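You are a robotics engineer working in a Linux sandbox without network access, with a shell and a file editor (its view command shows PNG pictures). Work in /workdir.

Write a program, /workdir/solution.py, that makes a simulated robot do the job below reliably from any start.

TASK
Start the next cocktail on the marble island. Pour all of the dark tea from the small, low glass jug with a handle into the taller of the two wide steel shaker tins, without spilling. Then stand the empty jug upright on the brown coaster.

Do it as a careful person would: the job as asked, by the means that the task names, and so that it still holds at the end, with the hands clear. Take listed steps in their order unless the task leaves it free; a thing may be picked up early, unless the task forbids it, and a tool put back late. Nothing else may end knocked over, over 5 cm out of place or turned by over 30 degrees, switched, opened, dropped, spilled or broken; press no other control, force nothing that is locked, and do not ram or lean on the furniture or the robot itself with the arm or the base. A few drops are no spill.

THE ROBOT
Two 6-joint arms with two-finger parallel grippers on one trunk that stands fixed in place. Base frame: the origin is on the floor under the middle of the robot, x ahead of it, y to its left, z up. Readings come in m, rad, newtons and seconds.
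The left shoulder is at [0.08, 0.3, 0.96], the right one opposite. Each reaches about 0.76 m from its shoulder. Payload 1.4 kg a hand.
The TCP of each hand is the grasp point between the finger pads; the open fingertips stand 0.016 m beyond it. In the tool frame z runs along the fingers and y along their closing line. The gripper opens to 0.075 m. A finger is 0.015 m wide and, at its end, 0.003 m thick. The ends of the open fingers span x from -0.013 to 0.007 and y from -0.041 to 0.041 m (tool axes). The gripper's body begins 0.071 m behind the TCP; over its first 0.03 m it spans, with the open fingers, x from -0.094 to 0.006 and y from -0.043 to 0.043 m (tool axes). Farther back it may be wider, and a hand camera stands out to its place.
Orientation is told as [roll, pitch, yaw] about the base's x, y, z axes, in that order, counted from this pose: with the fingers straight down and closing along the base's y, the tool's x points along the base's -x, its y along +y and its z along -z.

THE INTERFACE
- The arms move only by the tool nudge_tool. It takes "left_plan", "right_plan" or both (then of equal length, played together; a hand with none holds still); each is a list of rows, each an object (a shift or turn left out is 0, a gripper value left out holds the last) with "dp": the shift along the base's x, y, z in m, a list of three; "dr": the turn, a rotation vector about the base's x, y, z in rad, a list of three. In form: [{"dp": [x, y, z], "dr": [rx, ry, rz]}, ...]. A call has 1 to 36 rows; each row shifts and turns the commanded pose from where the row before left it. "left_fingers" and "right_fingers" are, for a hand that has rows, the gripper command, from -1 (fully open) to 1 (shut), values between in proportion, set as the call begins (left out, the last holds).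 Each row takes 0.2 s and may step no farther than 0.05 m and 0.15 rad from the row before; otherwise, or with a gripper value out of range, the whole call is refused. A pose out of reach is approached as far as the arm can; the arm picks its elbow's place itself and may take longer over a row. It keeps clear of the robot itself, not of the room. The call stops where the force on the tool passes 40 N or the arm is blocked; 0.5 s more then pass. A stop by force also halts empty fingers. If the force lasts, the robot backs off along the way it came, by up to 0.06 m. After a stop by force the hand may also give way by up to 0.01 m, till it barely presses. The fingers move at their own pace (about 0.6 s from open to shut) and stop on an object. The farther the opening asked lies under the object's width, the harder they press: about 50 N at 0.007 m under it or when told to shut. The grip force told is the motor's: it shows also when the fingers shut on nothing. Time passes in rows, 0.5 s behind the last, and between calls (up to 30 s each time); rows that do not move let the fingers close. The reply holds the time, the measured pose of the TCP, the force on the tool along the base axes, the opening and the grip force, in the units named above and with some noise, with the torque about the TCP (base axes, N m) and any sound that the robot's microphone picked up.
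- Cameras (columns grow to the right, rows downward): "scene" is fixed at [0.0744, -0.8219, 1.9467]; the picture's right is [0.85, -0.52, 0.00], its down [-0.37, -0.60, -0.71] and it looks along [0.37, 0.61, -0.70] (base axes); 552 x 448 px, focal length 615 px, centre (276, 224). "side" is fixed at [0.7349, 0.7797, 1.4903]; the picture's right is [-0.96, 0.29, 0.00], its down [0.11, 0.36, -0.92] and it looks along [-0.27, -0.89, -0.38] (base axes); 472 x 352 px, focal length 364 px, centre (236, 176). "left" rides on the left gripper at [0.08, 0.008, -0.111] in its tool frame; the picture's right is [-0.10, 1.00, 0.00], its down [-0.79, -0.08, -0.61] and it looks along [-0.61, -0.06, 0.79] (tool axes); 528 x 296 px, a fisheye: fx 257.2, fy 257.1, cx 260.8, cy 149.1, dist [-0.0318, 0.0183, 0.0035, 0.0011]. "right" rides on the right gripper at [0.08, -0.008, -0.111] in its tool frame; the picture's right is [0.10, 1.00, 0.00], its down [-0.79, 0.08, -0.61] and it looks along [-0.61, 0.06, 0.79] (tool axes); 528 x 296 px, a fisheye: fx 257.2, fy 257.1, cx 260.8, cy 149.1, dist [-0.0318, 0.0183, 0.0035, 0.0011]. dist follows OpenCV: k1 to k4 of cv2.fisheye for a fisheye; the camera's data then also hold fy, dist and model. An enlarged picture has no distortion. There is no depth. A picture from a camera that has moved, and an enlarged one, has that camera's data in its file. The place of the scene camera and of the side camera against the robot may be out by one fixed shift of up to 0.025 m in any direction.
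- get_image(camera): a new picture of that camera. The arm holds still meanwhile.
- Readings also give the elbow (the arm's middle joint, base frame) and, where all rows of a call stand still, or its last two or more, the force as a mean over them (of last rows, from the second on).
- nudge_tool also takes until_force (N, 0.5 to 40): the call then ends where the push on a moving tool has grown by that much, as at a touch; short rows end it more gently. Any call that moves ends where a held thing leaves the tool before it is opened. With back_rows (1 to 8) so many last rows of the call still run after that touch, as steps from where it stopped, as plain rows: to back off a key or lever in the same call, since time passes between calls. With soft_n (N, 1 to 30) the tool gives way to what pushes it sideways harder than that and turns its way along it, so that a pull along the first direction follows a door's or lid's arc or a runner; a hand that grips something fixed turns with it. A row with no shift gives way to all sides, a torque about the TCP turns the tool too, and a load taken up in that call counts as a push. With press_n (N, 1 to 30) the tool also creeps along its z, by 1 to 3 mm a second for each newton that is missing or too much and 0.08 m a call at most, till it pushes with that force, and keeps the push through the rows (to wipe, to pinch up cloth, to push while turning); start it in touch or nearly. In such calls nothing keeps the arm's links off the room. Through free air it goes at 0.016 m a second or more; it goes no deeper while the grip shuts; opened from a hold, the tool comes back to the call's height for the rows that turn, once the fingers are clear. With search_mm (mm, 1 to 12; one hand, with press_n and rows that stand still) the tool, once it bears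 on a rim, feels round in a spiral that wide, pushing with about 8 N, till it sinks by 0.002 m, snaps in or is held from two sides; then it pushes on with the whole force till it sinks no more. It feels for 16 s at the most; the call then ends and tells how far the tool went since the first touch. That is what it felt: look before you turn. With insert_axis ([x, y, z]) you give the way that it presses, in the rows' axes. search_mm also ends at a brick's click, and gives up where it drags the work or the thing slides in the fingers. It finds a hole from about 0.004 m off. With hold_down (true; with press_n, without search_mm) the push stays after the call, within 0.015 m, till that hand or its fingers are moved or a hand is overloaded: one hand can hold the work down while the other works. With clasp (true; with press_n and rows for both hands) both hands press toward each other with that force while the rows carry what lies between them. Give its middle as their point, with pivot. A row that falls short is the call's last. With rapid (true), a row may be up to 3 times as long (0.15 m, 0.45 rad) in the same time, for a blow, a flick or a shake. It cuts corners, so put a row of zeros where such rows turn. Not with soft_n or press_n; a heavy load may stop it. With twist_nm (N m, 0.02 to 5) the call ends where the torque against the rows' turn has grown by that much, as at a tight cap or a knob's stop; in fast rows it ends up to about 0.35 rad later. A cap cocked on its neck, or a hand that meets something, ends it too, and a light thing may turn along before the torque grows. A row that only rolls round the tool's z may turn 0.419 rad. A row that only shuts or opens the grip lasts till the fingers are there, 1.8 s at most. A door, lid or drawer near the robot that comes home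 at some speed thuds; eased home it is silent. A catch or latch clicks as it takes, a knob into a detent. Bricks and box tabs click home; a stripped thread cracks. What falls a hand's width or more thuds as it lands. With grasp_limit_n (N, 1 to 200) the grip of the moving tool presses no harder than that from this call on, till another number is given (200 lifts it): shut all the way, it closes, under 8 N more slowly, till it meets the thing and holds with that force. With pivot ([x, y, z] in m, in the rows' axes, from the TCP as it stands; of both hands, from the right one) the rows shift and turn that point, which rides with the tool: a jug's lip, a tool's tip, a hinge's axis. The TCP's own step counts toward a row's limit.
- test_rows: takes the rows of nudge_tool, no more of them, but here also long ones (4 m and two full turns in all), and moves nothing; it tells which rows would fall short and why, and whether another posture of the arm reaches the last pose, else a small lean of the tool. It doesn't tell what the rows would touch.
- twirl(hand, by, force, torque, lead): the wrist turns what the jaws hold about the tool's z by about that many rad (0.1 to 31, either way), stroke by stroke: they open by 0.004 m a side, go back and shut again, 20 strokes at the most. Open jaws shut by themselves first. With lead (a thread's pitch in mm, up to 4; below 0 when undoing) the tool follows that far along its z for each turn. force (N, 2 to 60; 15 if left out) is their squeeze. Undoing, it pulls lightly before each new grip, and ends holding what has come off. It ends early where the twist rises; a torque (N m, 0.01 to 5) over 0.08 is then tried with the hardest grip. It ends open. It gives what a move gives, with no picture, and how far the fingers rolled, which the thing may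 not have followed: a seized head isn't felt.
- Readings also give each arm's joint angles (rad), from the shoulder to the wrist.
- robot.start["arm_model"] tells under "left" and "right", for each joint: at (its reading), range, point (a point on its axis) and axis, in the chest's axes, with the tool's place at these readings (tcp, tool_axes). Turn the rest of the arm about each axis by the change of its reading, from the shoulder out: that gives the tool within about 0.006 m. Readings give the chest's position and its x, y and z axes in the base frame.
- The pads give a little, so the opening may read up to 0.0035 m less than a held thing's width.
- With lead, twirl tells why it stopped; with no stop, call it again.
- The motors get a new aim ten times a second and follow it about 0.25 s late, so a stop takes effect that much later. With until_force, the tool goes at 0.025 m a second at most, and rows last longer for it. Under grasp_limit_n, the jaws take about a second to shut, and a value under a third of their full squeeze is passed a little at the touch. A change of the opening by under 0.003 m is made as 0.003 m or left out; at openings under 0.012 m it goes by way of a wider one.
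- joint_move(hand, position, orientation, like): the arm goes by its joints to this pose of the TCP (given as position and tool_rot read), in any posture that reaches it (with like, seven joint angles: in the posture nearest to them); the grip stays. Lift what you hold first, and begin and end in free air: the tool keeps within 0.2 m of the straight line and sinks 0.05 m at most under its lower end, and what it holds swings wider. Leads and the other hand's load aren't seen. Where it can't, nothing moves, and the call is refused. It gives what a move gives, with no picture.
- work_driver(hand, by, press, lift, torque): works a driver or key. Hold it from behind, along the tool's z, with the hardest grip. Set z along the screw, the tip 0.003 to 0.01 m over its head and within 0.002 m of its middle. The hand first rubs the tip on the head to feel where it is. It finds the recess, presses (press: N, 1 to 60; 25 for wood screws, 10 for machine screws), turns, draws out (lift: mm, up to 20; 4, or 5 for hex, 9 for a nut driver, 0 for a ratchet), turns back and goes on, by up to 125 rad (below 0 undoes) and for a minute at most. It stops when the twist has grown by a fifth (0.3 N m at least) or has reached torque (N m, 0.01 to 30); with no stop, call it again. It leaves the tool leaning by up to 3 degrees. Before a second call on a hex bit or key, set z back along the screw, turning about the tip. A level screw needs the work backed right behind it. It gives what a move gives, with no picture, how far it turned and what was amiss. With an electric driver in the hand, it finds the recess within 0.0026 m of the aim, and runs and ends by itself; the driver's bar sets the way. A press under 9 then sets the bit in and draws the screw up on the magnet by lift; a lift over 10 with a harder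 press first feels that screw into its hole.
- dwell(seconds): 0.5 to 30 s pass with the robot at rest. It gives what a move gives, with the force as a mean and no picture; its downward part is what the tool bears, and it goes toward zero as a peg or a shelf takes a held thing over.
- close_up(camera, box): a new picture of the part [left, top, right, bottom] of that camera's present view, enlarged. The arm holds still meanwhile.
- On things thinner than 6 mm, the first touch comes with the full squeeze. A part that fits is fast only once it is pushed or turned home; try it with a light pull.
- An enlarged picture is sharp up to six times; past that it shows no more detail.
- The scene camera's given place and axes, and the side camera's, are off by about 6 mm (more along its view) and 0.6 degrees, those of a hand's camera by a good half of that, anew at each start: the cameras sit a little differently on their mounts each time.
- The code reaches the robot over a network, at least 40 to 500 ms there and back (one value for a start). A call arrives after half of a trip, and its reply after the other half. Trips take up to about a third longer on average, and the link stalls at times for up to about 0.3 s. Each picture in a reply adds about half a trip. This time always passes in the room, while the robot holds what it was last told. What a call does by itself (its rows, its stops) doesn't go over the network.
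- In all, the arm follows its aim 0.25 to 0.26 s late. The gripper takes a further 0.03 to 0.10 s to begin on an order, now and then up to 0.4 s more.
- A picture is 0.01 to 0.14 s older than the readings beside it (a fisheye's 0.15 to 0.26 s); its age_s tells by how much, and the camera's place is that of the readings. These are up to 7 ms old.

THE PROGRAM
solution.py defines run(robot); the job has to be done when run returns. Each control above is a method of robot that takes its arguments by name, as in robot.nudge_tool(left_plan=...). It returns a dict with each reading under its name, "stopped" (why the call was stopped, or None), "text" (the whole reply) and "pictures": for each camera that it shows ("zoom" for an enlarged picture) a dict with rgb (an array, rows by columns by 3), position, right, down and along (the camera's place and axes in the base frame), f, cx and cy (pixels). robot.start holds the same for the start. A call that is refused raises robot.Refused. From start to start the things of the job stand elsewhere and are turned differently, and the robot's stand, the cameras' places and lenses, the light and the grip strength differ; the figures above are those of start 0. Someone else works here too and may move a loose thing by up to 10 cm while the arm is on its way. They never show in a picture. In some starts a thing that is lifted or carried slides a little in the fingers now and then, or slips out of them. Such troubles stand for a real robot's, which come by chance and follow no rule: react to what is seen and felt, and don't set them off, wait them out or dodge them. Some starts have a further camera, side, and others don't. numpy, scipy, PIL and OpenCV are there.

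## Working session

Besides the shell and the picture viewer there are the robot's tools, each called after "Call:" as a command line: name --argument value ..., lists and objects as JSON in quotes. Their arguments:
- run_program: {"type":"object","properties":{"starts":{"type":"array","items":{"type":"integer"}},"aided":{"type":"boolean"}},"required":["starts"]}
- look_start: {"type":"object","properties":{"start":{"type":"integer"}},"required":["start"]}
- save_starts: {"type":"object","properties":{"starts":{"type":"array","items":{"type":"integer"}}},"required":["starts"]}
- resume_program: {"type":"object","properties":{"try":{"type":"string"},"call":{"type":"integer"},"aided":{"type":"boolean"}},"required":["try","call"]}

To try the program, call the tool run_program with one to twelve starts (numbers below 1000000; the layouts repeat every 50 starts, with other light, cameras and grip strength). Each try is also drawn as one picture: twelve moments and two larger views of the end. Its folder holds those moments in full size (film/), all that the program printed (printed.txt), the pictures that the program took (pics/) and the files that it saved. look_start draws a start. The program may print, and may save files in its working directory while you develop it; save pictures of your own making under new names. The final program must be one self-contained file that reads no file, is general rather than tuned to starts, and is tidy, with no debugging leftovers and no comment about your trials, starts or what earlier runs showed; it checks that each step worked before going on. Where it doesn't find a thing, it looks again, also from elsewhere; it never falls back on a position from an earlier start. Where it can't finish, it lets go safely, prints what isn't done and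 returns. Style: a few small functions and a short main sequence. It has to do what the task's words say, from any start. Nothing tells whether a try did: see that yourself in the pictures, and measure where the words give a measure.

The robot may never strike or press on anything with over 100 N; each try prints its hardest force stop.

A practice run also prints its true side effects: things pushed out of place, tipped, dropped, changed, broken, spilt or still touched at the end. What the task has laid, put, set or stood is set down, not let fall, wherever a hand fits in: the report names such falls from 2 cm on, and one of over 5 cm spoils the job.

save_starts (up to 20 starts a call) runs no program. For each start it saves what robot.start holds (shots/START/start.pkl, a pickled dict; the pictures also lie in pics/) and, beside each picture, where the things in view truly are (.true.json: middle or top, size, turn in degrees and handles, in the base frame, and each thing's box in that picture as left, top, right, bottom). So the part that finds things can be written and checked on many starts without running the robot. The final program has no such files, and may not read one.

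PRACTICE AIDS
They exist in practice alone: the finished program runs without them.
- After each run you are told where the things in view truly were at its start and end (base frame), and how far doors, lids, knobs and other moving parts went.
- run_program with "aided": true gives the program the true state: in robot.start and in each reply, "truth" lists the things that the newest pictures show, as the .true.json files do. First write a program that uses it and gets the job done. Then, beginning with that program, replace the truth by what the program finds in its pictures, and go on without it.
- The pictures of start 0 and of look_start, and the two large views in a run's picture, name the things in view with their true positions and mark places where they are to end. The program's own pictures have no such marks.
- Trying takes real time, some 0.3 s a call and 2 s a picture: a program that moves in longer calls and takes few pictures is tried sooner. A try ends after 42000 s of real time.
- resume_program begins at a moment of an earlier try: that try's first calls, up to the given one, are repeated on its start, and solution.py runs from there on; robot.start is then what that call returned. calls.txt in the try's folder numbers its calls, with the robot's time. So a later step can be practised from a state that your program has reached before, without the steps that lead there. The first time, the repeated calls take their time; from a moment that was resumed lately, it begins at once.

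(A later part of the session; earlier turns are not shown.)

```bash
cd /workdir; cat src/e_job.py; cat src/d_hand.py
```

```text
# ---------------------------------------------------------------- the job

MOUTH = TIN_HEIGHT * UP
REBOUND = 0.008     # how far the soft arm stretches out as it is relieved of the jug


class Job:
    """The steps of the job; each checks its work and raises Trouble if it has to be tried again."""

    def __init__(self, robot):
        self.hands = self.left, self.right = Hand(robot, "left"), Hand(robot, "right")
        self.sight = Sight(robot, self.hands)
        self.origin = None      # where the jug was picked up, or is to be set down if it has to be

    def withdraw(self):
        """Set down what is held, and draw the hands clear."""
        for hand in (self.right, self.left):
            if hand.grip is not None:
                self.put(hand, self.origin)
            elif hand.at_jug:
                self.release(hand)
            if hand.miss(hand.rest) > 0.04:
                hand.travel(hand.rest, self.sight.posts(TIN))

    def survey(self):
        """Find the things with the fixed cameras, or else with the hands', and align the hands."""
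        sight = self.sight
        self.withdraw()
        missing = [kind for kind in (TIN, JUG, COASTER) if not sight.search(kind, sight.fixed)]
        for hand in self.hands:
            if missing or not hand.offset.any():
                hand.open_to(OPENING)
                hand.move(hand.lookout)
                hand.wait()
                if not hand.offset.any():
                    sight.align(hand)
                missing = [kind for kind in missing if not sight.search(kind, [hand.name])]
                self.withdraw()
        for kind in missing:
            if kind not in sight.at:
                raise Trouble(f"the {kind.name} was not found")

    def approach(self, hand, kind, viewpoint, point):
        """Bring the hand to its viewpoint of the thing, following the thing if it has been moved."""
        sight = self.sight
        for _ in range(4):
            hand.travel(viewpoint(sight.at[kind]), sight.posts(TIN, *[JUG] * (hand.grip is None)))
            if sight.confirm(hand, kind, point) and hand.miss(viewpoint(sight.at[kind])) < 0.04:
                return
        if hand.grip is None:
            hand.relocate(-hand.offset)
        raise Trouble(f"the {hand.name} hand lost sight of the {kind.name}")

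    def grasp(self, hand, grip):
        """Close in on the jug by sight and shut the fingers on it."""
        def spare():
            return hold_margin(hand, sight.at[JUG], grip, sight.posts(TIN))

        def checked_way(least_spare):
            if spare() < least_spare:
                raise Trouble("the jug stands badly for this grip")
            return way_in(hand, sight.at[JUG], grip)

        sight = self.sight
        planned = spare()
        hand.failures.append((grip, sight.at[JUG]))
        self.approach(hand, JUG, lambda jug: way_in(hand, jug, grip)[0], place_of(grip))
        sight.search(TIN, sight.fixed)
        goal, hand.at_jug = checked_way(np.clip(planned - 0.01, -0.005, 0.012))[1], True
        hand.settle(goal, 0.006)
        if not sight.track(hand, JUG, 1.5 * FINE, place_of(grip)):
            raise Trouble("the jug is no longer in front of the fingers")
        self.origin, goal = sight.at[JUG], checked_way(-0.005)[2]
        hand.settle(goal)
        if hand.miss(goal) > 0.012:
            raise Trouble("the fingers did not get to the jug")
        if not hand.shut():
            raise Trouble("the fingers got no firm hold")
        hand.failures.pop()

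    def slide(self, hand, place):
        """Slide the gripped jug on the counter, where it stays level, making up for its twist in the fingers."""
        pinch = np.linalg.inv(self.origin) @ hand.pose
        for _ in range(3):
            jug = self.sight.follow(hand, pinch)
            if apart(jug, place) < 0.02 and abs(wrap(yaw_of(place) - yaw_of(jug))) < 0.12:
                return
            pinch = np.linalg.inv(jug) @ hand.pose
            poses = shifted(along([jug, place], np.linspace(0, 1, 12)) @ pinch, -0.006 * UP)
            margins = margin(hand, shifted(poses, 0.03 * UP), self.sight.posts(TIN))
            hand.move(*poses[np.cumprod(margins >= min(margins[0], 0)) > 0], speed=0.04, turn_speed=0.3, correct=0)

    def pick_up(self, hand):
        """Grip the jug's handle and lift it just clear of the counter, where a slip does no harm."""
        self.grasp(hand, HANDLE_GRIP)
        hand.grip = np.linalg.inv(self.origin) @ hand.pose
        hand.settle(shifted(hand.pose, 0.03 * UP), 0.008)
        hand.wait()
        self.sight.check_grip(hand)
        if has_slid(hand.grip):
            self.release(hand)
            raise Trouble("the jug slid in the fingers as it was lifted")

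    def carry_over(self, hand, place):
        """Bring the held jug over this place, higher than the tin."""
        hand.travel(overhead(hand, place) @ hand.grip, self.sight.posts(TIN))

    def put(self, hand, place):
        """Set the held jug down there and draw the open hand away."""
        if hand.pose[2, 3] > COUNTER_Z + TIN_HEIGHT:
            self.carry_over(hand, place)
        goal = drawn_in(hand, place @ levelled(hand.grip), REBOUND, droop(hand.grip))
        hand.travel(drawn_in(hand, goal, 0.015, 0.03), self.sight.posts(TIN))
        hand.settle(shifted(goal, 0.015 * UP), 0.004)
        self.release(hand)

    def release(self, hand):
        """Lower the jug if it is held, let go of it and back away."""
        if hand.grip is not None:
            hand.touch_down()
            self.sight.at[JUG] = stood_up(hand.pose @ np.linalg.inv(levelled(hand.grip)), place_of(hand.grip))
        hand.let_go()
        hand.move(drawn_in(hand, drawn_back(hand.pose, 0.055, 0.012), 0.015), speed=0.08)

    def next_move(self, jug, risk, holder=None):
        """The next move of the jug on the counter that lowers the risk of taking it."""
        jugs, posts = free_poses(jug, self.sight.at[TIN], self.sight.at[COASTER]), self.sight.posts(TIN)
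        return plan_move(jugs, risk(jugs, posts), self.hands, posts, holder)

    def bring_within_reach(self, risk):
        """Turn and shift the jug on the counter till the risk of taking it is low."""
        for _ in range(6):
            self.survey()
            move = self.next_move(self.sight.at[JUG], risk)
            if move is None:
                return
            hand, grip, place = move
            self.grasp(hand, grip)
            self.slide(hand, place)
        raise Trouble("the jug's handle could not be brought within reach")

    def lift(self, hand, helper):
        """Raise the full jug with both hands, for one grip alone may slip; then the helper lets go."""
        sight = self.sight
        self.bring_within_reach(lambda jugs, posts: lift_risks(hand, helper, jugs, posts).min(0))
        self.grasp(helper, HELPER_GRIPS[np.argmin(lift_risks(hand, helper, sight.at[JUG], sight.posts(TIN)))])
        self.slide(helper, self.origin)
        self.grasp(hand, HANDLE_GRIP)
        hand.grip, helper.grip = np.linalg.inv(self.origin) @ [hand.pose, helper.pose]
        hand.partner, way_back = helper, [hand.pose]
        try:
            for goal in plan_lift(hand, helper, self.origin, sight.at[TIN], sight.posts(TIN)) @ hand.grip:
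                hand.settle(goal, 0.015)
                way_back.insert(0, hand.pose)
                if hand.miss(goal) > 0.04:
                    raise Trouble("the hands could not raise the jug")
            sight.check_grip(hand)
            if has_slid(hand.grip):
                raise Trouble("the jug slid in the fingers as it was lifted")
        except Trouble:
            hand.grip = helper.grip = None
            hand.move(*way_back, speed=0.05)
            hand.sink(0.02)
            raise
        finally:
            hand.partner = None
        helper.let_go(gap=0.022, back=0.0)
        helper.move(drawn_in(helper, helper.pose, 0.1), helper.rest)

    def tip(self, hand):
        """Tip the jug over the tin in stages, with a look at both before each, and bring it upright again."""
        def go_through(poses, **pace):
            hand.move(*as_read(hand, tin, poses @ hand.grip), **pace)

        sight, tin = self.sight, self.sight.at[TIN]
        jugs, spare = plan_pour(hand, tin, sight.posts(TIN))
        if spare < -0.012:
            raise Trouble("the tin is out of reach for pouring")
        go_through(jugs[:3], speed=0.06, turn_speed=0.3)
        sight.search(TIN, sight.fixed)
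        if apart(sight.at[TIN], tin) < 0.03:
            sight.at[TIN] = tin
            if sight.track(hand, TIN, 1.5 * FINE, MOUTH):
                for stage in (jugs[2:4], jugs[4:8], jugs[8:10], jugs[10:]):
                    sight.check_grip(hand)
                    go_through(stage, speed=0.04, turn_speed=0.22, correct=0.7)
                    sight.track(hand, TIN, 1.5 * FINE, MOUTH)
                hand.wait(2)
                go_through(jugs[11:1:-1], turn_speed=0.5, correct=0)
        go_through(jugs[:1], turn_speed=0.5)

    def pour(self):
        """Empty the jug into the tall tin."""
        hand, sight = self.right, self.sight
        self.lift(hand, self.left)
        for _ in range(4):
            self.approach(hand, TIN, lambda tin: beside(hand, tin) @ hand.grip, MOUTH)
            sight.check_grip(hand)
            if has_slid(hand.grip):
                raise Trouble("the jug has slid in the fingers")
            self.tip(hand)
            hand.travel(beside(hand, sight.at[TIN]) @ hand.grip, sight.posts(TIN))
            hand.wait()
            jug = sight.check_grip(hand)
            if not shows_tea(sight.picture, jug):
                return
        raise Trouble("there is still tea in the jug")

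    def landing(self, hand, coaster):
        """The jug's pose on the coaster for this hand."""
        place, spare = plan_landing(hand, coaster, self.sight.posts(TIN))
        if spare < -0.004:
            raise Trouble(f"the {hand.name} hand does not reach the coaster")
        return place

    def stand_on_coaster(self, hand):
        """Look at the coaster from close by, set the held jug down on it, and see that it stands there."""
        def viewpoint(coaster):
            pose = shifted(self.landing(hand, coaster) @ levelled(hand.grip), droop(hand.grip) * UP)
            return drawn_back(pose, 0.07, 0.055) if hand is self.right else shifted(pose, (0, -0.11, 0.025))

        sight = self.sight
        self.approach(hand, COASTER, viewpoint, COASTER_HEIGHT * UP)
        sight.check_grip(hand)
        hand.settle(viewpoint(sight.at[COASTER]), 0.008)
        self.put(hand, self.landing(hand, sight.at[COASTER]))
        hand.wait()
        jug, jug_seen = sight.measure(hand.name, JUG, sight.at[JUG], NEAR)
        coaster, coaster_seen = sight.measure(hand.name, COASTER, sight.at[COASTER], NEAR)
        if not jug_seen or apart(jug, coaster if coaster_seen else sight.at[COASTER]) > 0.022:
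            raise Trouble("the jug is not seen on the middle of the coaster")

    def land(self):
        """Stand the jug on the coaster, by way of the left hand if the right one does not reach it well."""
        def left_risk(jugs, posts):
            return hold_risk(self.left, jugs, HANDLE_GRIP, posts)

        hand, sight = self.right, self.sight
        if hand.grip is not None:
            sight.search(COASTER, sight.fixed)
            self.origin = self.next_move(self.origin, left_risk, holder=hand)[2]
        if hand.grip is not None and plan_landing(hand, sight.at[COASTER], sight.posts(TIN))[1] > 0.012:
            self.carry_over(hand, sight.at[COASTER])
        else:
            hand = self.left
            self.survey()
            if apart(sight.at[JUG], sight.at[COASTER]) < 0.018:
                return
            self.bring_within_reach(left_risk)
            self.pick_up(hand)
        self.stand_on_coaster(hand)
        self.withdraw()


def run(robot):
    job = Job(robot)
    steps = {"pouring the tea into the tall tin": job.pour, "standing the jug on the coaster": job.land}
    for _ in range(10):
        try:
            for name, step in list(steps.items()):
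                step()
                del steps[name]
            return
        except (Trouble, robot.Refused) as trouble:
            print(f"Trouble while {name}: {trouble}.")
            with suppress(Trouble, robot.Refused):
                job.withdraw()
    print("Not done:", " and ".join(steps))


# ---------------------------------------------------------------- moving

def rows_of(poses):
    return [{"dp": dp.tolist(), "dr": dr.tolist()} for dp, dr in zip(*step_between(poses[:-1], poses[1:]))]


class Hand:
    """One arm: its last readings, and smooth moves through waypoints."""

    def __init__(self, robot, name):
        self.robot, self.name = robot, name
        self.offset = np.zeros(3)   # added to the readings, as the hand's camera has shown them to be out
        self.lean = np.zeros(3)     # the turn by which upright things seem to lean in that camera
        self.grip = None            # the hand's pose in the frame of the jug that it holds
        self.at_jug = False         # whether the fingers are so near the jug that they must rise to leave it
        self.failures = []          # grips that did not work, each with the jug's pose
        self.partner = None         # the other hand, while it holds the jug too and follows this one
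        self.read(robot.start)
        self.first_pose = self.aim = self.pose

    @property
    def shoulder(self):
        return SHOULDERS[self.name] + self.offset

    @property
    def rest(self):
        return tool(self.shoulder + (0.19, 0, 0.06), 0.0, np.radians(25))

    @property
    def lookout(self):
        inward = -np.sign(self.shoulder[1]) * np.radians(25)
        return tool(self.shoulder + 0.37 * level(inward) + 0.155 * UP, inward, np.radians(40))

    def relocate(self, by):
        self.offset, self.pose, self.aim = self.offset + by, shifted(self.pose, by), shifted(self.aim, by)

    def read(self, reply):
        turn = Rotation.from_euler("xyz", reply[f"{self.name}_tool_rot"]).as_rotvec()
        self.pose = frame(reply[f"{self.name}_position"] + self.offset, turn) @ tool((0, 0, 0), 0.0, 0.0)
        self.gap, self.squeeze = reply[f"{self.name}_finger_gap"], reply[f"{self.name}_finger_force"]
        if self.grip is not None and self.gap < 0.002:
            self.grip, self.aim = None, self.pose
            raise Trouble(f"the jug slipped out of the {self.name} hand")

    def wait(self, seconds=0.5):
        self.read(self.robot.dwell(seconds=seconds))

    def send(self, rows, **options):
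        reply = self.robot.nudge_tool(**{f"{self.name}_plan": rows}, **options)
        try:
            self.read(reply)
        finally:
            if self.partner:
                self.partner.read(reply)
        if reply["stopped"] or "out of reach" in reply["text"]:
            self.aim = self.pose
            return False
        return True

    def move(self, *waypoints, speed=0.15, turn_speed=0.6, correct=1.0):
        """Ease through the waypoints; correct is how much of the arm's present lag is made up."""
        waypoints = np.array([along([self.aim, self.pose], np.array([correct]))[0], *waypoints])
        shift, turn = (np.linalg.norm(step, axis=1) for step in step_between(waypoints[:-1], waypoints[1:]))
        clock = np.cumsum([0, *np.maximum(shift / speed, turn / turn_speed) + 1e-6])
        pieces = int(np.ceil(clock[-1] / 5.8))
        count = int(np.ceil(1.1 * clock[-1] / pieces / 0.2)) + 2
        pace = np.minimum(np.minimum(np.arange(count), np.arange(count)[::-1]) + 1, 3.0)
        part = np.cumsum([0, *pace]) / pace.sum()
        for piece in range(pieces):
            poses = along(waypoints, np.interp((piece + part) / pieces * clock[-1], clock, np.arange(len(clock))))
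            self.aim = poses[-1]
            follow = {}
            if self.partner:
                follow[f"{self.partner.name}_plan"] = rows_of(poses @ np.linalg.inv(self.pose) @ self.partner.pose)
            if not self.send(rows_of(poses), **follow):
                return False
        return True

    def miss(self, goal):
        return np.linalg.norm(place_of(goal) - place_of(self.pose))

    def settle(self, goal, tolerance=0.003):
        """Move to the goal, and again while the soft joints leave the hand beside it."""
        self.move(goal, speed=0.05)
        for _ in range(2):
            if self.miss(goal) > tolerance:
                self.move(goal, speed=0.05, correct=0.7)

    def open_to(self, gap, force=200):
        self.send([{}] * 5, grasp_limit_n=force, **{f"{self.name}_fingers": 1 - 2 * gap / 0.075})

    def shut(self):
        """Let the fingers find the thing slowly, then take it anew with full force; whether they hold it."""
        self.open_to(0, force=5)
        for _ in range(3):
            self.open_to(0.015)
            self.open_to(0)
            if self.squeeze > 42:
                break
        return self.gap > 0.002 and self.squeeze > 25

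    def let_go(self, gap=OPENING, back=0.015):
        """Open the fingers gently and raise them clear of the jug; an arm that is stretched draws in as well."""
        self.grip = None
        if self.squeeze > 10:
            self.open_to(0, force=3)
        self.open_to(gap)
        goal = drawn_back(self.pose, back, 0.048)
        for _ in range(6):
            if not self.move(goal, speed=0.05):
                goal = drawn_in(self, goal, 0.012)
            elif goal[2, 3] - self.pose[2, 3] < 0.014:
                self.at_jug = False
                return
        raise Trouble(f"the {self.name} hand did not get clear of the jug")

    def travel(self, goal, posts):
        """Go to the goal by the one of a few routes that keeps best clear of the posts."""
        routes = [[goal]] + [[drawn_in(self, self.pose, first), drawn_in(self, goal, last), goal]
                             for first, last in product((0, 0.05, 0.1, 0.17), repeat=2)]
        least, tightness = np.array([path_risk(self, [self.pose, *route], posts) for route in routes]).T
        best = np.argmin(tightness)
        if least[best] < -CLEARANCE:
            raise Trouble(f"the {self.name} arm has no clear way")
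        self.move(*routes[best], speed=0.15 if self.grip is None else 0.09)
        if self.miss(goal) > 0.04:
            raise Trouble(f"the {self.name} arm did not get where it was sent")

    def sink(self, depth):
        """Aim lower by this much; returns how far the hand really went."""
        height = self.pose[2, 3]
        self.move(shifted(self.aim, -depth * UP), speed=0.03, correct=0)
        return height - self.pose[2, 3]

    def touch_down(self):
        """Lower the held jug till the hand no longer follows, let it swing level, and ease the push."""
        self.sink(0.015)
        if not any(self.sink(0.009) < 0.003 for _ in range(9)):
            raise Trouble("the jug met nothing to stand on")
        if droop(self.grip) > 0.008:
            self.open_to(0, force=3)
            self.sink(droop(self.grip) - 0.005)
        self.move(self.pose, correct=0.4)
```

```bash
cd /workdir; cat src/a_geom.py; ls; ls runs 2>/dev/null | tail -15
```

```text
"""Pour the tea from the glass jug into the tall shaker tin, then stand the jug on the coaster.

The jug is wider than the gripper opens, so the right hand holds it by its handle and tips it
sideways. The left hand pinches its wall to help raise it while it is full, and takes it to the
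coaster if the right one does not reach. If the handle does not face the hand that needs it, the jug
is first turned on the counter.

Poses are 4x4 matrices in the base frame; a thing's origin is the middle of its foot, and the jug's
x axis points from the handle to the spout.
"""
from contextlib import suppress
from itertools import product
from typing import Callable, NamedTuple

import cv2
import numpy as np
from scipy.spatial.transform import Rotation

UP = np.array([0.0, 0.0, 1.0])
COUNTER_Z = 0.915
JUG_RIM, JUG_WALL, JUG_HEIGHT = 0.046, 0.041, 0.066
TIN_RIM, TIN_HEIGHT = 0.0465, 0.175
COASTER_RADIUS, COASTER_HEIGHT = 0.0507, 0.006
SHOULDERS = {"left": np.array([0.06, 0.3, 0.96]), "right": np.array([0.06, -0.3, 0.96])}
CLEARANCE = 0.015
OPENING = 0.034


class Trouble(Exception):
    """A step did not work."""


# ---------------------------------------------------------------- poses

def frame(position=(0, 0, 0), rotvec=(0, 0, 0)):
    """Pose (or stack of poses) from a position and a rotation vector."""
    position, rotvec = np.broadcast_arrays(np.asarray(position, float), np.asarray(rotvec, float))
    stack = position.shape[:-1]
    pose = np.zeros(stack + (4, 4))
    pose[..., :3, :3] = Rotation.from_rotvec(rotvec.reshape(-1, 3).copy()).as_matrix().reshape(stack + (3, 3))
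    pose[..., :3, 3], pose[..., 3, 3] = position, 1
    return pose


def level(angle):
    """Horizontal unit vector(s) at this angle from the x axis."""
    return np.stack([np.cos(angle), np.sin(angle), np.zeros_like(angle, float)], -1)


def upright(position, yaw=0.0):
    return frame(position, np.multiply.outer(yaw, UP))


def tool(position, heading, tilt):
    """Hand pose with the fingers raised by tilt from straight down, towards the heading."""
    return upright(position, heading) @ frame(rotvec=(0, np.pi - tilt, 0))


def shifted(pose, by):
    return frame(by) @ pose


def apply(pose, points):
    return points @ pose[..., :3, :3].swapaxes(-1, -2) + pose[..., None, :3, 3]


def place_of(pose):
    return pose[..., :3, 3]


def angle_of(vector):
    return np.arctan2(vector[..., 1], vector[..., 0])


def yaw_of(pose):
    return angle_of(pose[..., :3, 0])


def wrap(angle):
    return (angle + np.pi) % (2 * np.pi) - np.pi


def apart(a, b):
    """Horizontal distance between two poses."""
    return np.linalg.norm((place_of(a) - place_of(b))[..., :2], axis=-1)


def bearing(hand, pose):
    """Direction in which the pose lies from this hand's shoulder."""
    return angle_of(place_of(pose) - hand.shoulder)


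def stood_up(pose, point):
    """The pose made upright, with this point of it left in place."""
    turned = upright((0, 0, 0), yaw_of(pose))
    return shifted(turned, (apply(pose, point) - apply(turned, point))[0])


def drawn_back(pose, by, up=0.0):
    """The hand's pose moved back from where its fingers point, and up."""
    return shifted(pose, up * UP - by * level(angle_of(pose[..., :3, 2])))


def drawn_in(hand, pose, by, up=0.0):
    """The pose moved towards this hand's shoulder, and up."""
    return shifted(pose, up * UP - by * level(bearing(hand, pose)))


def step_between(a, b):
    """Shift and turn (base axes) that lead from pose a to pose b."""
    turn = b[..., :3, :3] @ a[..., :3, :3].swapaxes(-1, -2)
    return place_of(b) - place_of(a), Rotation.from_matrix(turn).as_rotvec()


def along(waypoints, at):
    """Poses on the straight legs through the waypoints, at these fractional indices."""
    waypoints = np.asarray(waypoints)
    leg = np.minimum(np.asarray(at).astype(int), len(waypoints) - 2)
    shift, turn = step_between(waypoints[leg], waypoints[leg + 1])
    part = (at - leg)[:, None]
    poses = frame(rotvec=part * turn) @ waypoints[leg]
    poses[:, :3, 3] = place_of(waypoints[leg]) + part * shift
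    return poses


# ---------------------------------------------------------------- reach and clearance

HAND_BALLS = np.array([
    [-0.003, 0, 0.0, 0.02], [-0.02, 0, -0.035, 0.035], [-0.02, 0, -0.075, 0.05], [-0.065, 0, -0.07, 0.05],
    [-0.044, 0, -0.125, 0.04], [-0.044, 0, -0.17, 0.05], [0.08, 0, -0.111, 0.018], [0.04, 0, -0.115, 0.012]])
JUG_POINTS = np.concatenate([radius * level(np.linspace(0, 2 * np.pi, 16, endpoint=False)) + height * UP
                             for radius, height in ((JUG_WALL, 0), (JUG_WALL, 0.03), (JUG_RIM, JUG_HEIGHT))])


def arm_slack(hand, poses):
    """Reach to spare in m (0.1 m for each rad to a joint's end), and balls round the forearm."""
    upper, fore, link = 0.264, 0.2522, 0.0737
    wrist = place_of(poses) - 0.044 * poses[..., :3, 0] - 0.167 * poses[..., :3, 2] - hand.shoulder
    out = level(angle_of(wrist))
    across = np.cross(UP, out)
    fingers, camera_side = poses[..., :3, 2], poses[..., :3, 0]
    pitch = np.arctan2((fingers * out).sum(-1), fingers[..., 2]) % (2 * np.pi)
    sway = np.arcsin(np.clip((fingers * across).sum(-1), -1, 1))
    forward = (wrist * out).sum(-1) - 0.02 - link * np.sin(pitch)
    height = wrist[..., 2] - link * np.cos(pitch)
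    span = np.hypot(forward, height)
    bend = np.arccos(np.clip((span ** 2 - upper ** 2 - fore ** 2) / (2 * upper * fore), -1, 1))
    lean = np.arctan2(forward, height) - np.arctan2(fore * np.sin(bend), upper + fore * np.cos(bend))
    unrolled = np.cos(pitch)[..., None] * out - np.sin(pitch)[..., None] * UP
    roll = np.arccos(np.clip((camera_side * unrolled).sum(-1), -1, 1))
    joints = np.minimum.reduce([1.536 - abs(pitch - lean - bend - 0.24), 1.536 - abs(sway), 2.059 - roll, 2.8 - bend])
    slope = np.sin(lean + bend)[..., None] * out + np.cos(lean + bend)[..., None] * UP
    end = hand.shoulder + (0.02 + forward[..., None]) * out + height[..., None] * UP
    forearm = np.stack([end - back * slope for back in (0.0, 0.07, 0.14)], -2)
    return np.minimum(upper + fore - span, 0.1 * joints), forearm


def gap_to(posts, points, radii=0.0):
    """Least distance from balls to upright cylinders (x, y, radius, top)."""
    gap = np.full(points.shape[:-2], np.inf)
    for x, y, radius, top in posts:
        beside, above = np.hypot(points[..., 0] - x, points[..., 1] - y) - radius, points[..., 2] - top
        distance = np.hypot(np.maximum(beside, 0), np.maximum(above, 0)) + np.minimum(np.maximum(beside, above), 0)
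        gap = np.minimum(gap, (distance - radii).min(-1))
    return gap


def margin(hand, poses, posts):
    """How safely the arm takes these poses, in m: below 0 it falls short or comes too near a post."""
    slack, forearm = arm_slack(hand, poses)
    gap = np.minimum(gap_to(posts, apply(poses, HAND_BALLS[:, :3]), HAND_BALLS[:, 3]), gap_to(posts, forearm, 0.04))
    return np.minimum(slack - 0.004, gap - CLEARANCE)


def room_between(hand, poses, helper, helper_poses):
    """The margin between this hand and the helper's forearm, by the readings that the robot goes by."""
    forearm = arm_slack(helper, helper_poses)[1] - helper.offset
    balls = apply(poses, HAND_BALLS[:, :3]) - hand.offset
    gaps = np.linalg.norm(forearm[..., None, :] - balls[..., None, :, :], axis=-1) - HAND_BALLS[:, 3]
    return gaps.min((-1, -2)) - 0.095


def risk_of(margins):
    return np.exp(np.minimum(-margins / 0.008, 20))


def path_risk(hand, waypoints, posts):
    """The least margin on a path, for the arm and the jug if it is held, and how long the path runs tight."""
    poses = along(waypoints, np.linspace(0, len(waypoints) - 1, 12 * len(waypoints)))
    margins = margin(hand, poses[2:], posts)
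    if hand.grip is not None:
        margins = np.minimum(margins, gap_to(posts, apply(poses[2:] @ np.linalg.inv(hand.grip), JUG_POINTS)) - 0.008)
    lengths = np.linalg.norm(np.diff(place_of(poses[1:]), axis=0), axis=1)
    return margins.min(), lengths @ (np.maximum(0.025 - margins, 0) + 0.003) ** 2


# ---------------------------------------------------------------- grips: the hand's pose in the jug's frame

def wall_grip(angle, side):
    """A pinch on the wall at this angle from the spout, with the fingers pointing along it to one side."""
    return (upright((0, 0, 0), angle) @ frame((0.044, 0, 0.061), (0, 0.12, 0))
            @ tool((0, 0, 0), side * np.pi / 2, np.radians(60)))


GRIP_TILT = np.radians(52)
HANDLE_GRIP = tool((-0.062, 0, 0.029), 0.0, GRIP_TILT)
WALL_GRIPS = [wall_grip(angle, side) for angle in np.radians(np.r_[-135:-34:10, 35:136:10]) for side in (1, -1)]
HELPER_GRIPS = [wall_grip(angle, -1) for angle in np.radians([45, 55])]


def levelled(grip):
    """The grip as it is once the jug has swung back upright about the pinch."""
    return tool(place_of(grip), angle_of(grip[:3, 2]), GRIP_TILT)


def droop(grip):
    """How far the jug's foot hangs down for having swung about the pinch."""
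    return -apply(levelled(grip) @ np.linalg.inv(grip), JUG_POINTS)[:, 2].min()


def has_slid(grip):
    """Whether the handle no longer lies well between the fingers."""
    shift, turn = step_between(HANDLE_GRIP, grip)
    return np.linalg.norm(shift) > 0.012 or np.linalg.norm(turn) > 0.35


def way_in(hand, jugs, grip):
    """The hand's poses for taking the jug: looking at it, just clear of it, and gripping it."""
    at = jugs @ grip
    far, near = ((0.05, 0.05), (0.03, 0.012)) if grip is HANDLE_GRIP else ((0.075, 0.052), (0.02, 0.042))
    return np.array([drawn_in(hand, drawn_back(at, *far), 0.025), drawn_back(at, *near), at])


def hold_margin(hand, jugs, grip, posts):
    return margin(hand, way_in(hand, jugs, grip), posts).min(0)


def hold_risk(hand, jugs, grip, posts):
    """The risk of taking the jug so; it is higher where that has failed before."""
    failures = sum((apart(jugs, jug) < 0.025) & (abs(wrap(yaw_of(jugs) - yaw_of(jug))) < 0.3)
                   for tried, jug in hand.failures if tried is grip)
    return risk_of(hold_margin(hand, jugs, grip, posts)) + 0.15 * failures


def lift_risks(hand, helper, jugs, posts):
    """The risk of taking the jug with both hands, for each of the helper's grips."""
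    return hold_risk(hand, jugs, HANDLE_GRIP, posts) + np.array([
        hold_risk(helper, jugs, pinch, posts) + risk_of(room_between(hand, jugs @ HANDLE_GRIP, helper, jugs @ pinch))
        for pinch in HELPER_GRIPS])


# ---------------------------------------------------------------- plans

NOSE_UP = np.array([0.0, -0.21, 0.0])    # carried like this, the jug goes farther than when it is level
TURNS = np.radians(np.arange(0, 360, 7.5))
POUR_TILTS = np.radians(np.arange(0, 121, 10.0))
LIP_HEIGHTS = np.array([0.108, 0.105, 0.097, 0.086, 0.074, 0.061, 0.047, 0.035, 0.025, 0.02, 0.019, 0.021, 0.025])
LIP_LEADS = np.array([0.0, 0.005, 0.009, 0.011, 0.011, 0.01, 0.008, 0.004, 0.0, 0.0, 0.0, 0.0, 0.0])


def pour_poses(hand, tin, headings, swings, short):
    """Jug poses that tip it to its right with the lip over the tin's middle.

    The heading and the lip's place on the rim (its swing towards the spout) each run from a first
    to a last value; short draws the lip towards the arm till the tea begins to flow. At first the
    lip leads the middle, so that drops which run down the jug's side fall into the tin too.
    """
    part = np.linspace(0, 1, len(POUR_TILTS))
    heading = headings[0] + part * (headings[1] - headings[0])
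    lip_angle = swings[0] + part * (swings[1] - swings[0]) - np.pi / 2
    outward = level(heading + lip_angle)
    pulled = np.interp(POUR_TILTS, np.radians([0, 20, 40]), [0.045 + short, short, 0])
    lip = (place_of(tin) + np.outer(TIN_HEIGHT + LIP_HEIGHTS, UP) + LIP_LEADS[:, None] * outward
           - np.outer(pulled, level(bearing(hand, tin))))
    tipped = frame(lip, POUR_TILTS[:, None] * np.cross(UP, outward))
    raised = frame(rotvec=np.outer(np.interp(POUR_TILTS, np.radians([10, 50]), [1, 0]), NOSE_UP))
    return tipped @ upright((0, 0, 0), heading) @ raised @ frame(-JUG_RIM * level(lip_angle) - JUG_HEIGHT * UP)


def as_read(hand, tin, poses):
    """What the hand has to read to be truly at these poses near the tin's mouth, given how its readings lean."""
    mouth = place_of(tin) + TIN_HEIGHT * UP
    return frame(mouth, hand.lean) @ frame(-mouth) @ poses


def plan_pour(hand, tin, posts):
    """The jug's poses for the pour that leaves the arm most to spare, and their margin."""
    headings = bearing(hand, tin) + np.radians([-45, -30, -20, -10, 0, 15])
    options = list(product(product(headings, headings), product(np.radians([-50, -35, -20]), np.radians([-20, -10, 0])),
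                           (0.0, 0.015, 0.03)))
    jugs = np.array([pour_poses(hand, tin, *option) for option in options])
    margins = margin(hand, as_read(hand, tin, jugs @ hand.grip), posts)
    strain = np.array([15 * short + 0.3 * abs(h[1] - h[0]) - 0.2 * s[0] for h, s, short in options])
    best = np.argmin(risk_of(margins).sum(-1) + strain)
    return jugs[best], margins[best].min()


def beside(hand, tin):
    """The jug's pose a little above the tin and to its left, from where the hand sees the tin's mouth."""
    radial = bearing(hand, tin)
    place = place_of(tin) + (TIN_HEIGHT + 0.04) * UP - 0.07 * level(radial) + 0.09 * level(radial + np.pi / 2)
    return upright(place, radial) @ frame(rotvec=NOSE_UP)


def overhead(hand, pose):
    """The jug's pose over this place, higher than the tin and within the arm's reach."""
    reach = min(np.linalg.norm((place_of(pose) - hand.shoulder)[:2]), 0.56)
    place = hand.shoulder + reach * level(bearing(hand, pose))
    return upright([*place[:2], COUNTER_Z + TIN_HEIGHT + 0.04], bearing(hand, pose)) @ frame(rotvec=NOSE_UP)


def free_poses(jug, tin, coaster):
    """The jug's own pose, and others near it in the strip between tin and coaster."""
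    x, y, z = place_of(jug)
    nearest = min(x, place_of(coaster)[0] + 0.03)
    spots = upright([(u, y + v, z) for u in np.linspace(nearest, x, 3) for v in np.arange(-0.09, 0.091, 0.03)])
    free = (apart(spots, tin) > 0.15) & (apart(spots, coaster) > 0.115)
    between = (place_of(spots)[:, 1] > place_of(tin)[1]) & (place_of(spots)[:, 1] < place_of(coaster)[1])
    places = [place_of(jug), *place_of(spots[free & between])]
    return upright(np.repeat(places, len(TURNS), 0), np.tile(yaw_of(jug) + TURNS, len(places)))


def plan_move(jugs, at_once, hands, posts, holder=None):
    """The next step on the safest way from the first of these poses to one with a low risk of being taken at once.

    Gives a hand (the holder, if one has the handle now), its grip and the pose to move the jug to,
    or None if the jug is best taken as it stands.
    """
    holds = list(product(hands, [HANDLE_GRIP] + WALL_GRIPS))
    risk = np.array([hold_risk(hand, jugs, grip, posts) + 0.05 * (grip is not HANDLE_GRIP) for hand, grip in holds])
    to_come = at_once
    for _ in range(4):
        roughly = sum(np.roll(to_come.reshape(-1, len(TURNS)), by, 1) for by in range(-2, 3)).ravel() / 5
        to_come = np.minimum(to_come, (0.15 + risk + (risk + roughly).min(1, keepdims=True)).min(0))
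    onward = risk + roughly + 0.3 * apart(jugs, jugs[0]) + 0.005 * abs(wrap(yaw_of(jugs) - yaw_of(jugs[0])))
    total = 0.15 + risk[:, 0] + onward.min(1)
    if holder is not None:
        total[[hand is not holder or grip is not HANDLE_GRIP for hand, grip in holds]] = np.inf
    elif at_once[0] <= total.min():
        return None
    best = np.argmin(total)
    return *holds[best], jugs[np.argmin(onward[best])]


def plan_lift(hand, helper, jug, tin, posts):
    """The jug's poses for two hands: raised clear of the tin, then as far towards it as the helper reaches."""
    def margins(jugs):
        held, pinched = jugs @ hand.grip, jugs @ helper.grip
        return np.minimum.reduce([margin(hand, held, posts), room_between(hand, held, helper, pinched),
                                  margin(helper, pinched, posts), margin(helper, shifted(pinched, 0.055 * UP), posts),
                                  gap_to(posts, apply(jugs, JUG_POINTS)) - CLEARANCE])

    goal, parts = beside(hand, tin), np.linspace(0, 1, 11)
    half_turned = (yaw_of(jug) + yaw_of(goal)) / 2
    tops = [upright((jug[0, 3] - back, jug[1, 3] + aside, goal[2, 3]), half_turned) @ frame(rotvec=NOSE_UP)
            for back, aside in product(np.arange(0, 0.16, 0.025), np.arange(-0.1, 0.11, 0.025))]
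    top = min(tops, key=lambda top: risk_of(margins(along([jug, top], parts))).sum() + 2 * apart(top, goal))
    onward = along([top, goal], parts)
    return [top, onward[np.cumprod(margins(onward[1:]) > 0.01).sum()]]


def plan_landing(hand, coaster, posts):
    """The jug's pose on the coaster that this arm reaches best, and its margin."""
    radial = bearing(hand, coaster)
    turn, short = np.array(list(product(np.radians(np.arange(-40, 41, 5.0)), (-0.002, 0.003)))).T
    jugs = upright(place_of(coaster) + COASTER_HEIGHT * UP - np.outer(short, level(radial)), radial + turn)
    margins = hold_margin(hand, jugs, HANDLE_GRIP, posts)
    best = np.argmax(np.minimum(margins, 0.02) - 0.5 * short - 0.002 * abs(turn))
    return jugs[best], margins[best]
aided_main.py
bench.py
brief.py
collect_main.py
dev_head.py
dv.py
e1.py
e2.py
e3.py
ed.py
exp1.py
exp2.py
exp3.py
exp4.py
feas.py
feas2.py
fit0.py
harness.py
kin.py
lay.py
mk.sh
mont.py
ov.py
pics
runs
shots
show.py
solution.py
src
src_v1
src_v2
src_v3
src_v4
src_v5
start0
survey_main.py
t1.py
t10.py
t11.py
t12.py
t13.py
t14.py
t15.py
t16.py
t17.py
t18.py
t19.py
t2.py
t20.py
t21.py
t22.py
t23.py
t24.py
t25.py
t26.py
t27.py
t28.py
t29.py
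t3.py
t30.py
t31.py
t32.py
t33.py
t34.py
t35.py
t36.py
t37.py
t38.py
t39.py
t4.py
t40.py
t41.py
t5.py
t6.py
t7.py
t8.py
t9.py
tplan.py
v
042_start72
042_start73
042_start75
043_start23
043_start65
043_start67
043_start68
043_start69
043_start70
043_start71
043_start74
043_start76
043_start77
043_start78
043_start79
```

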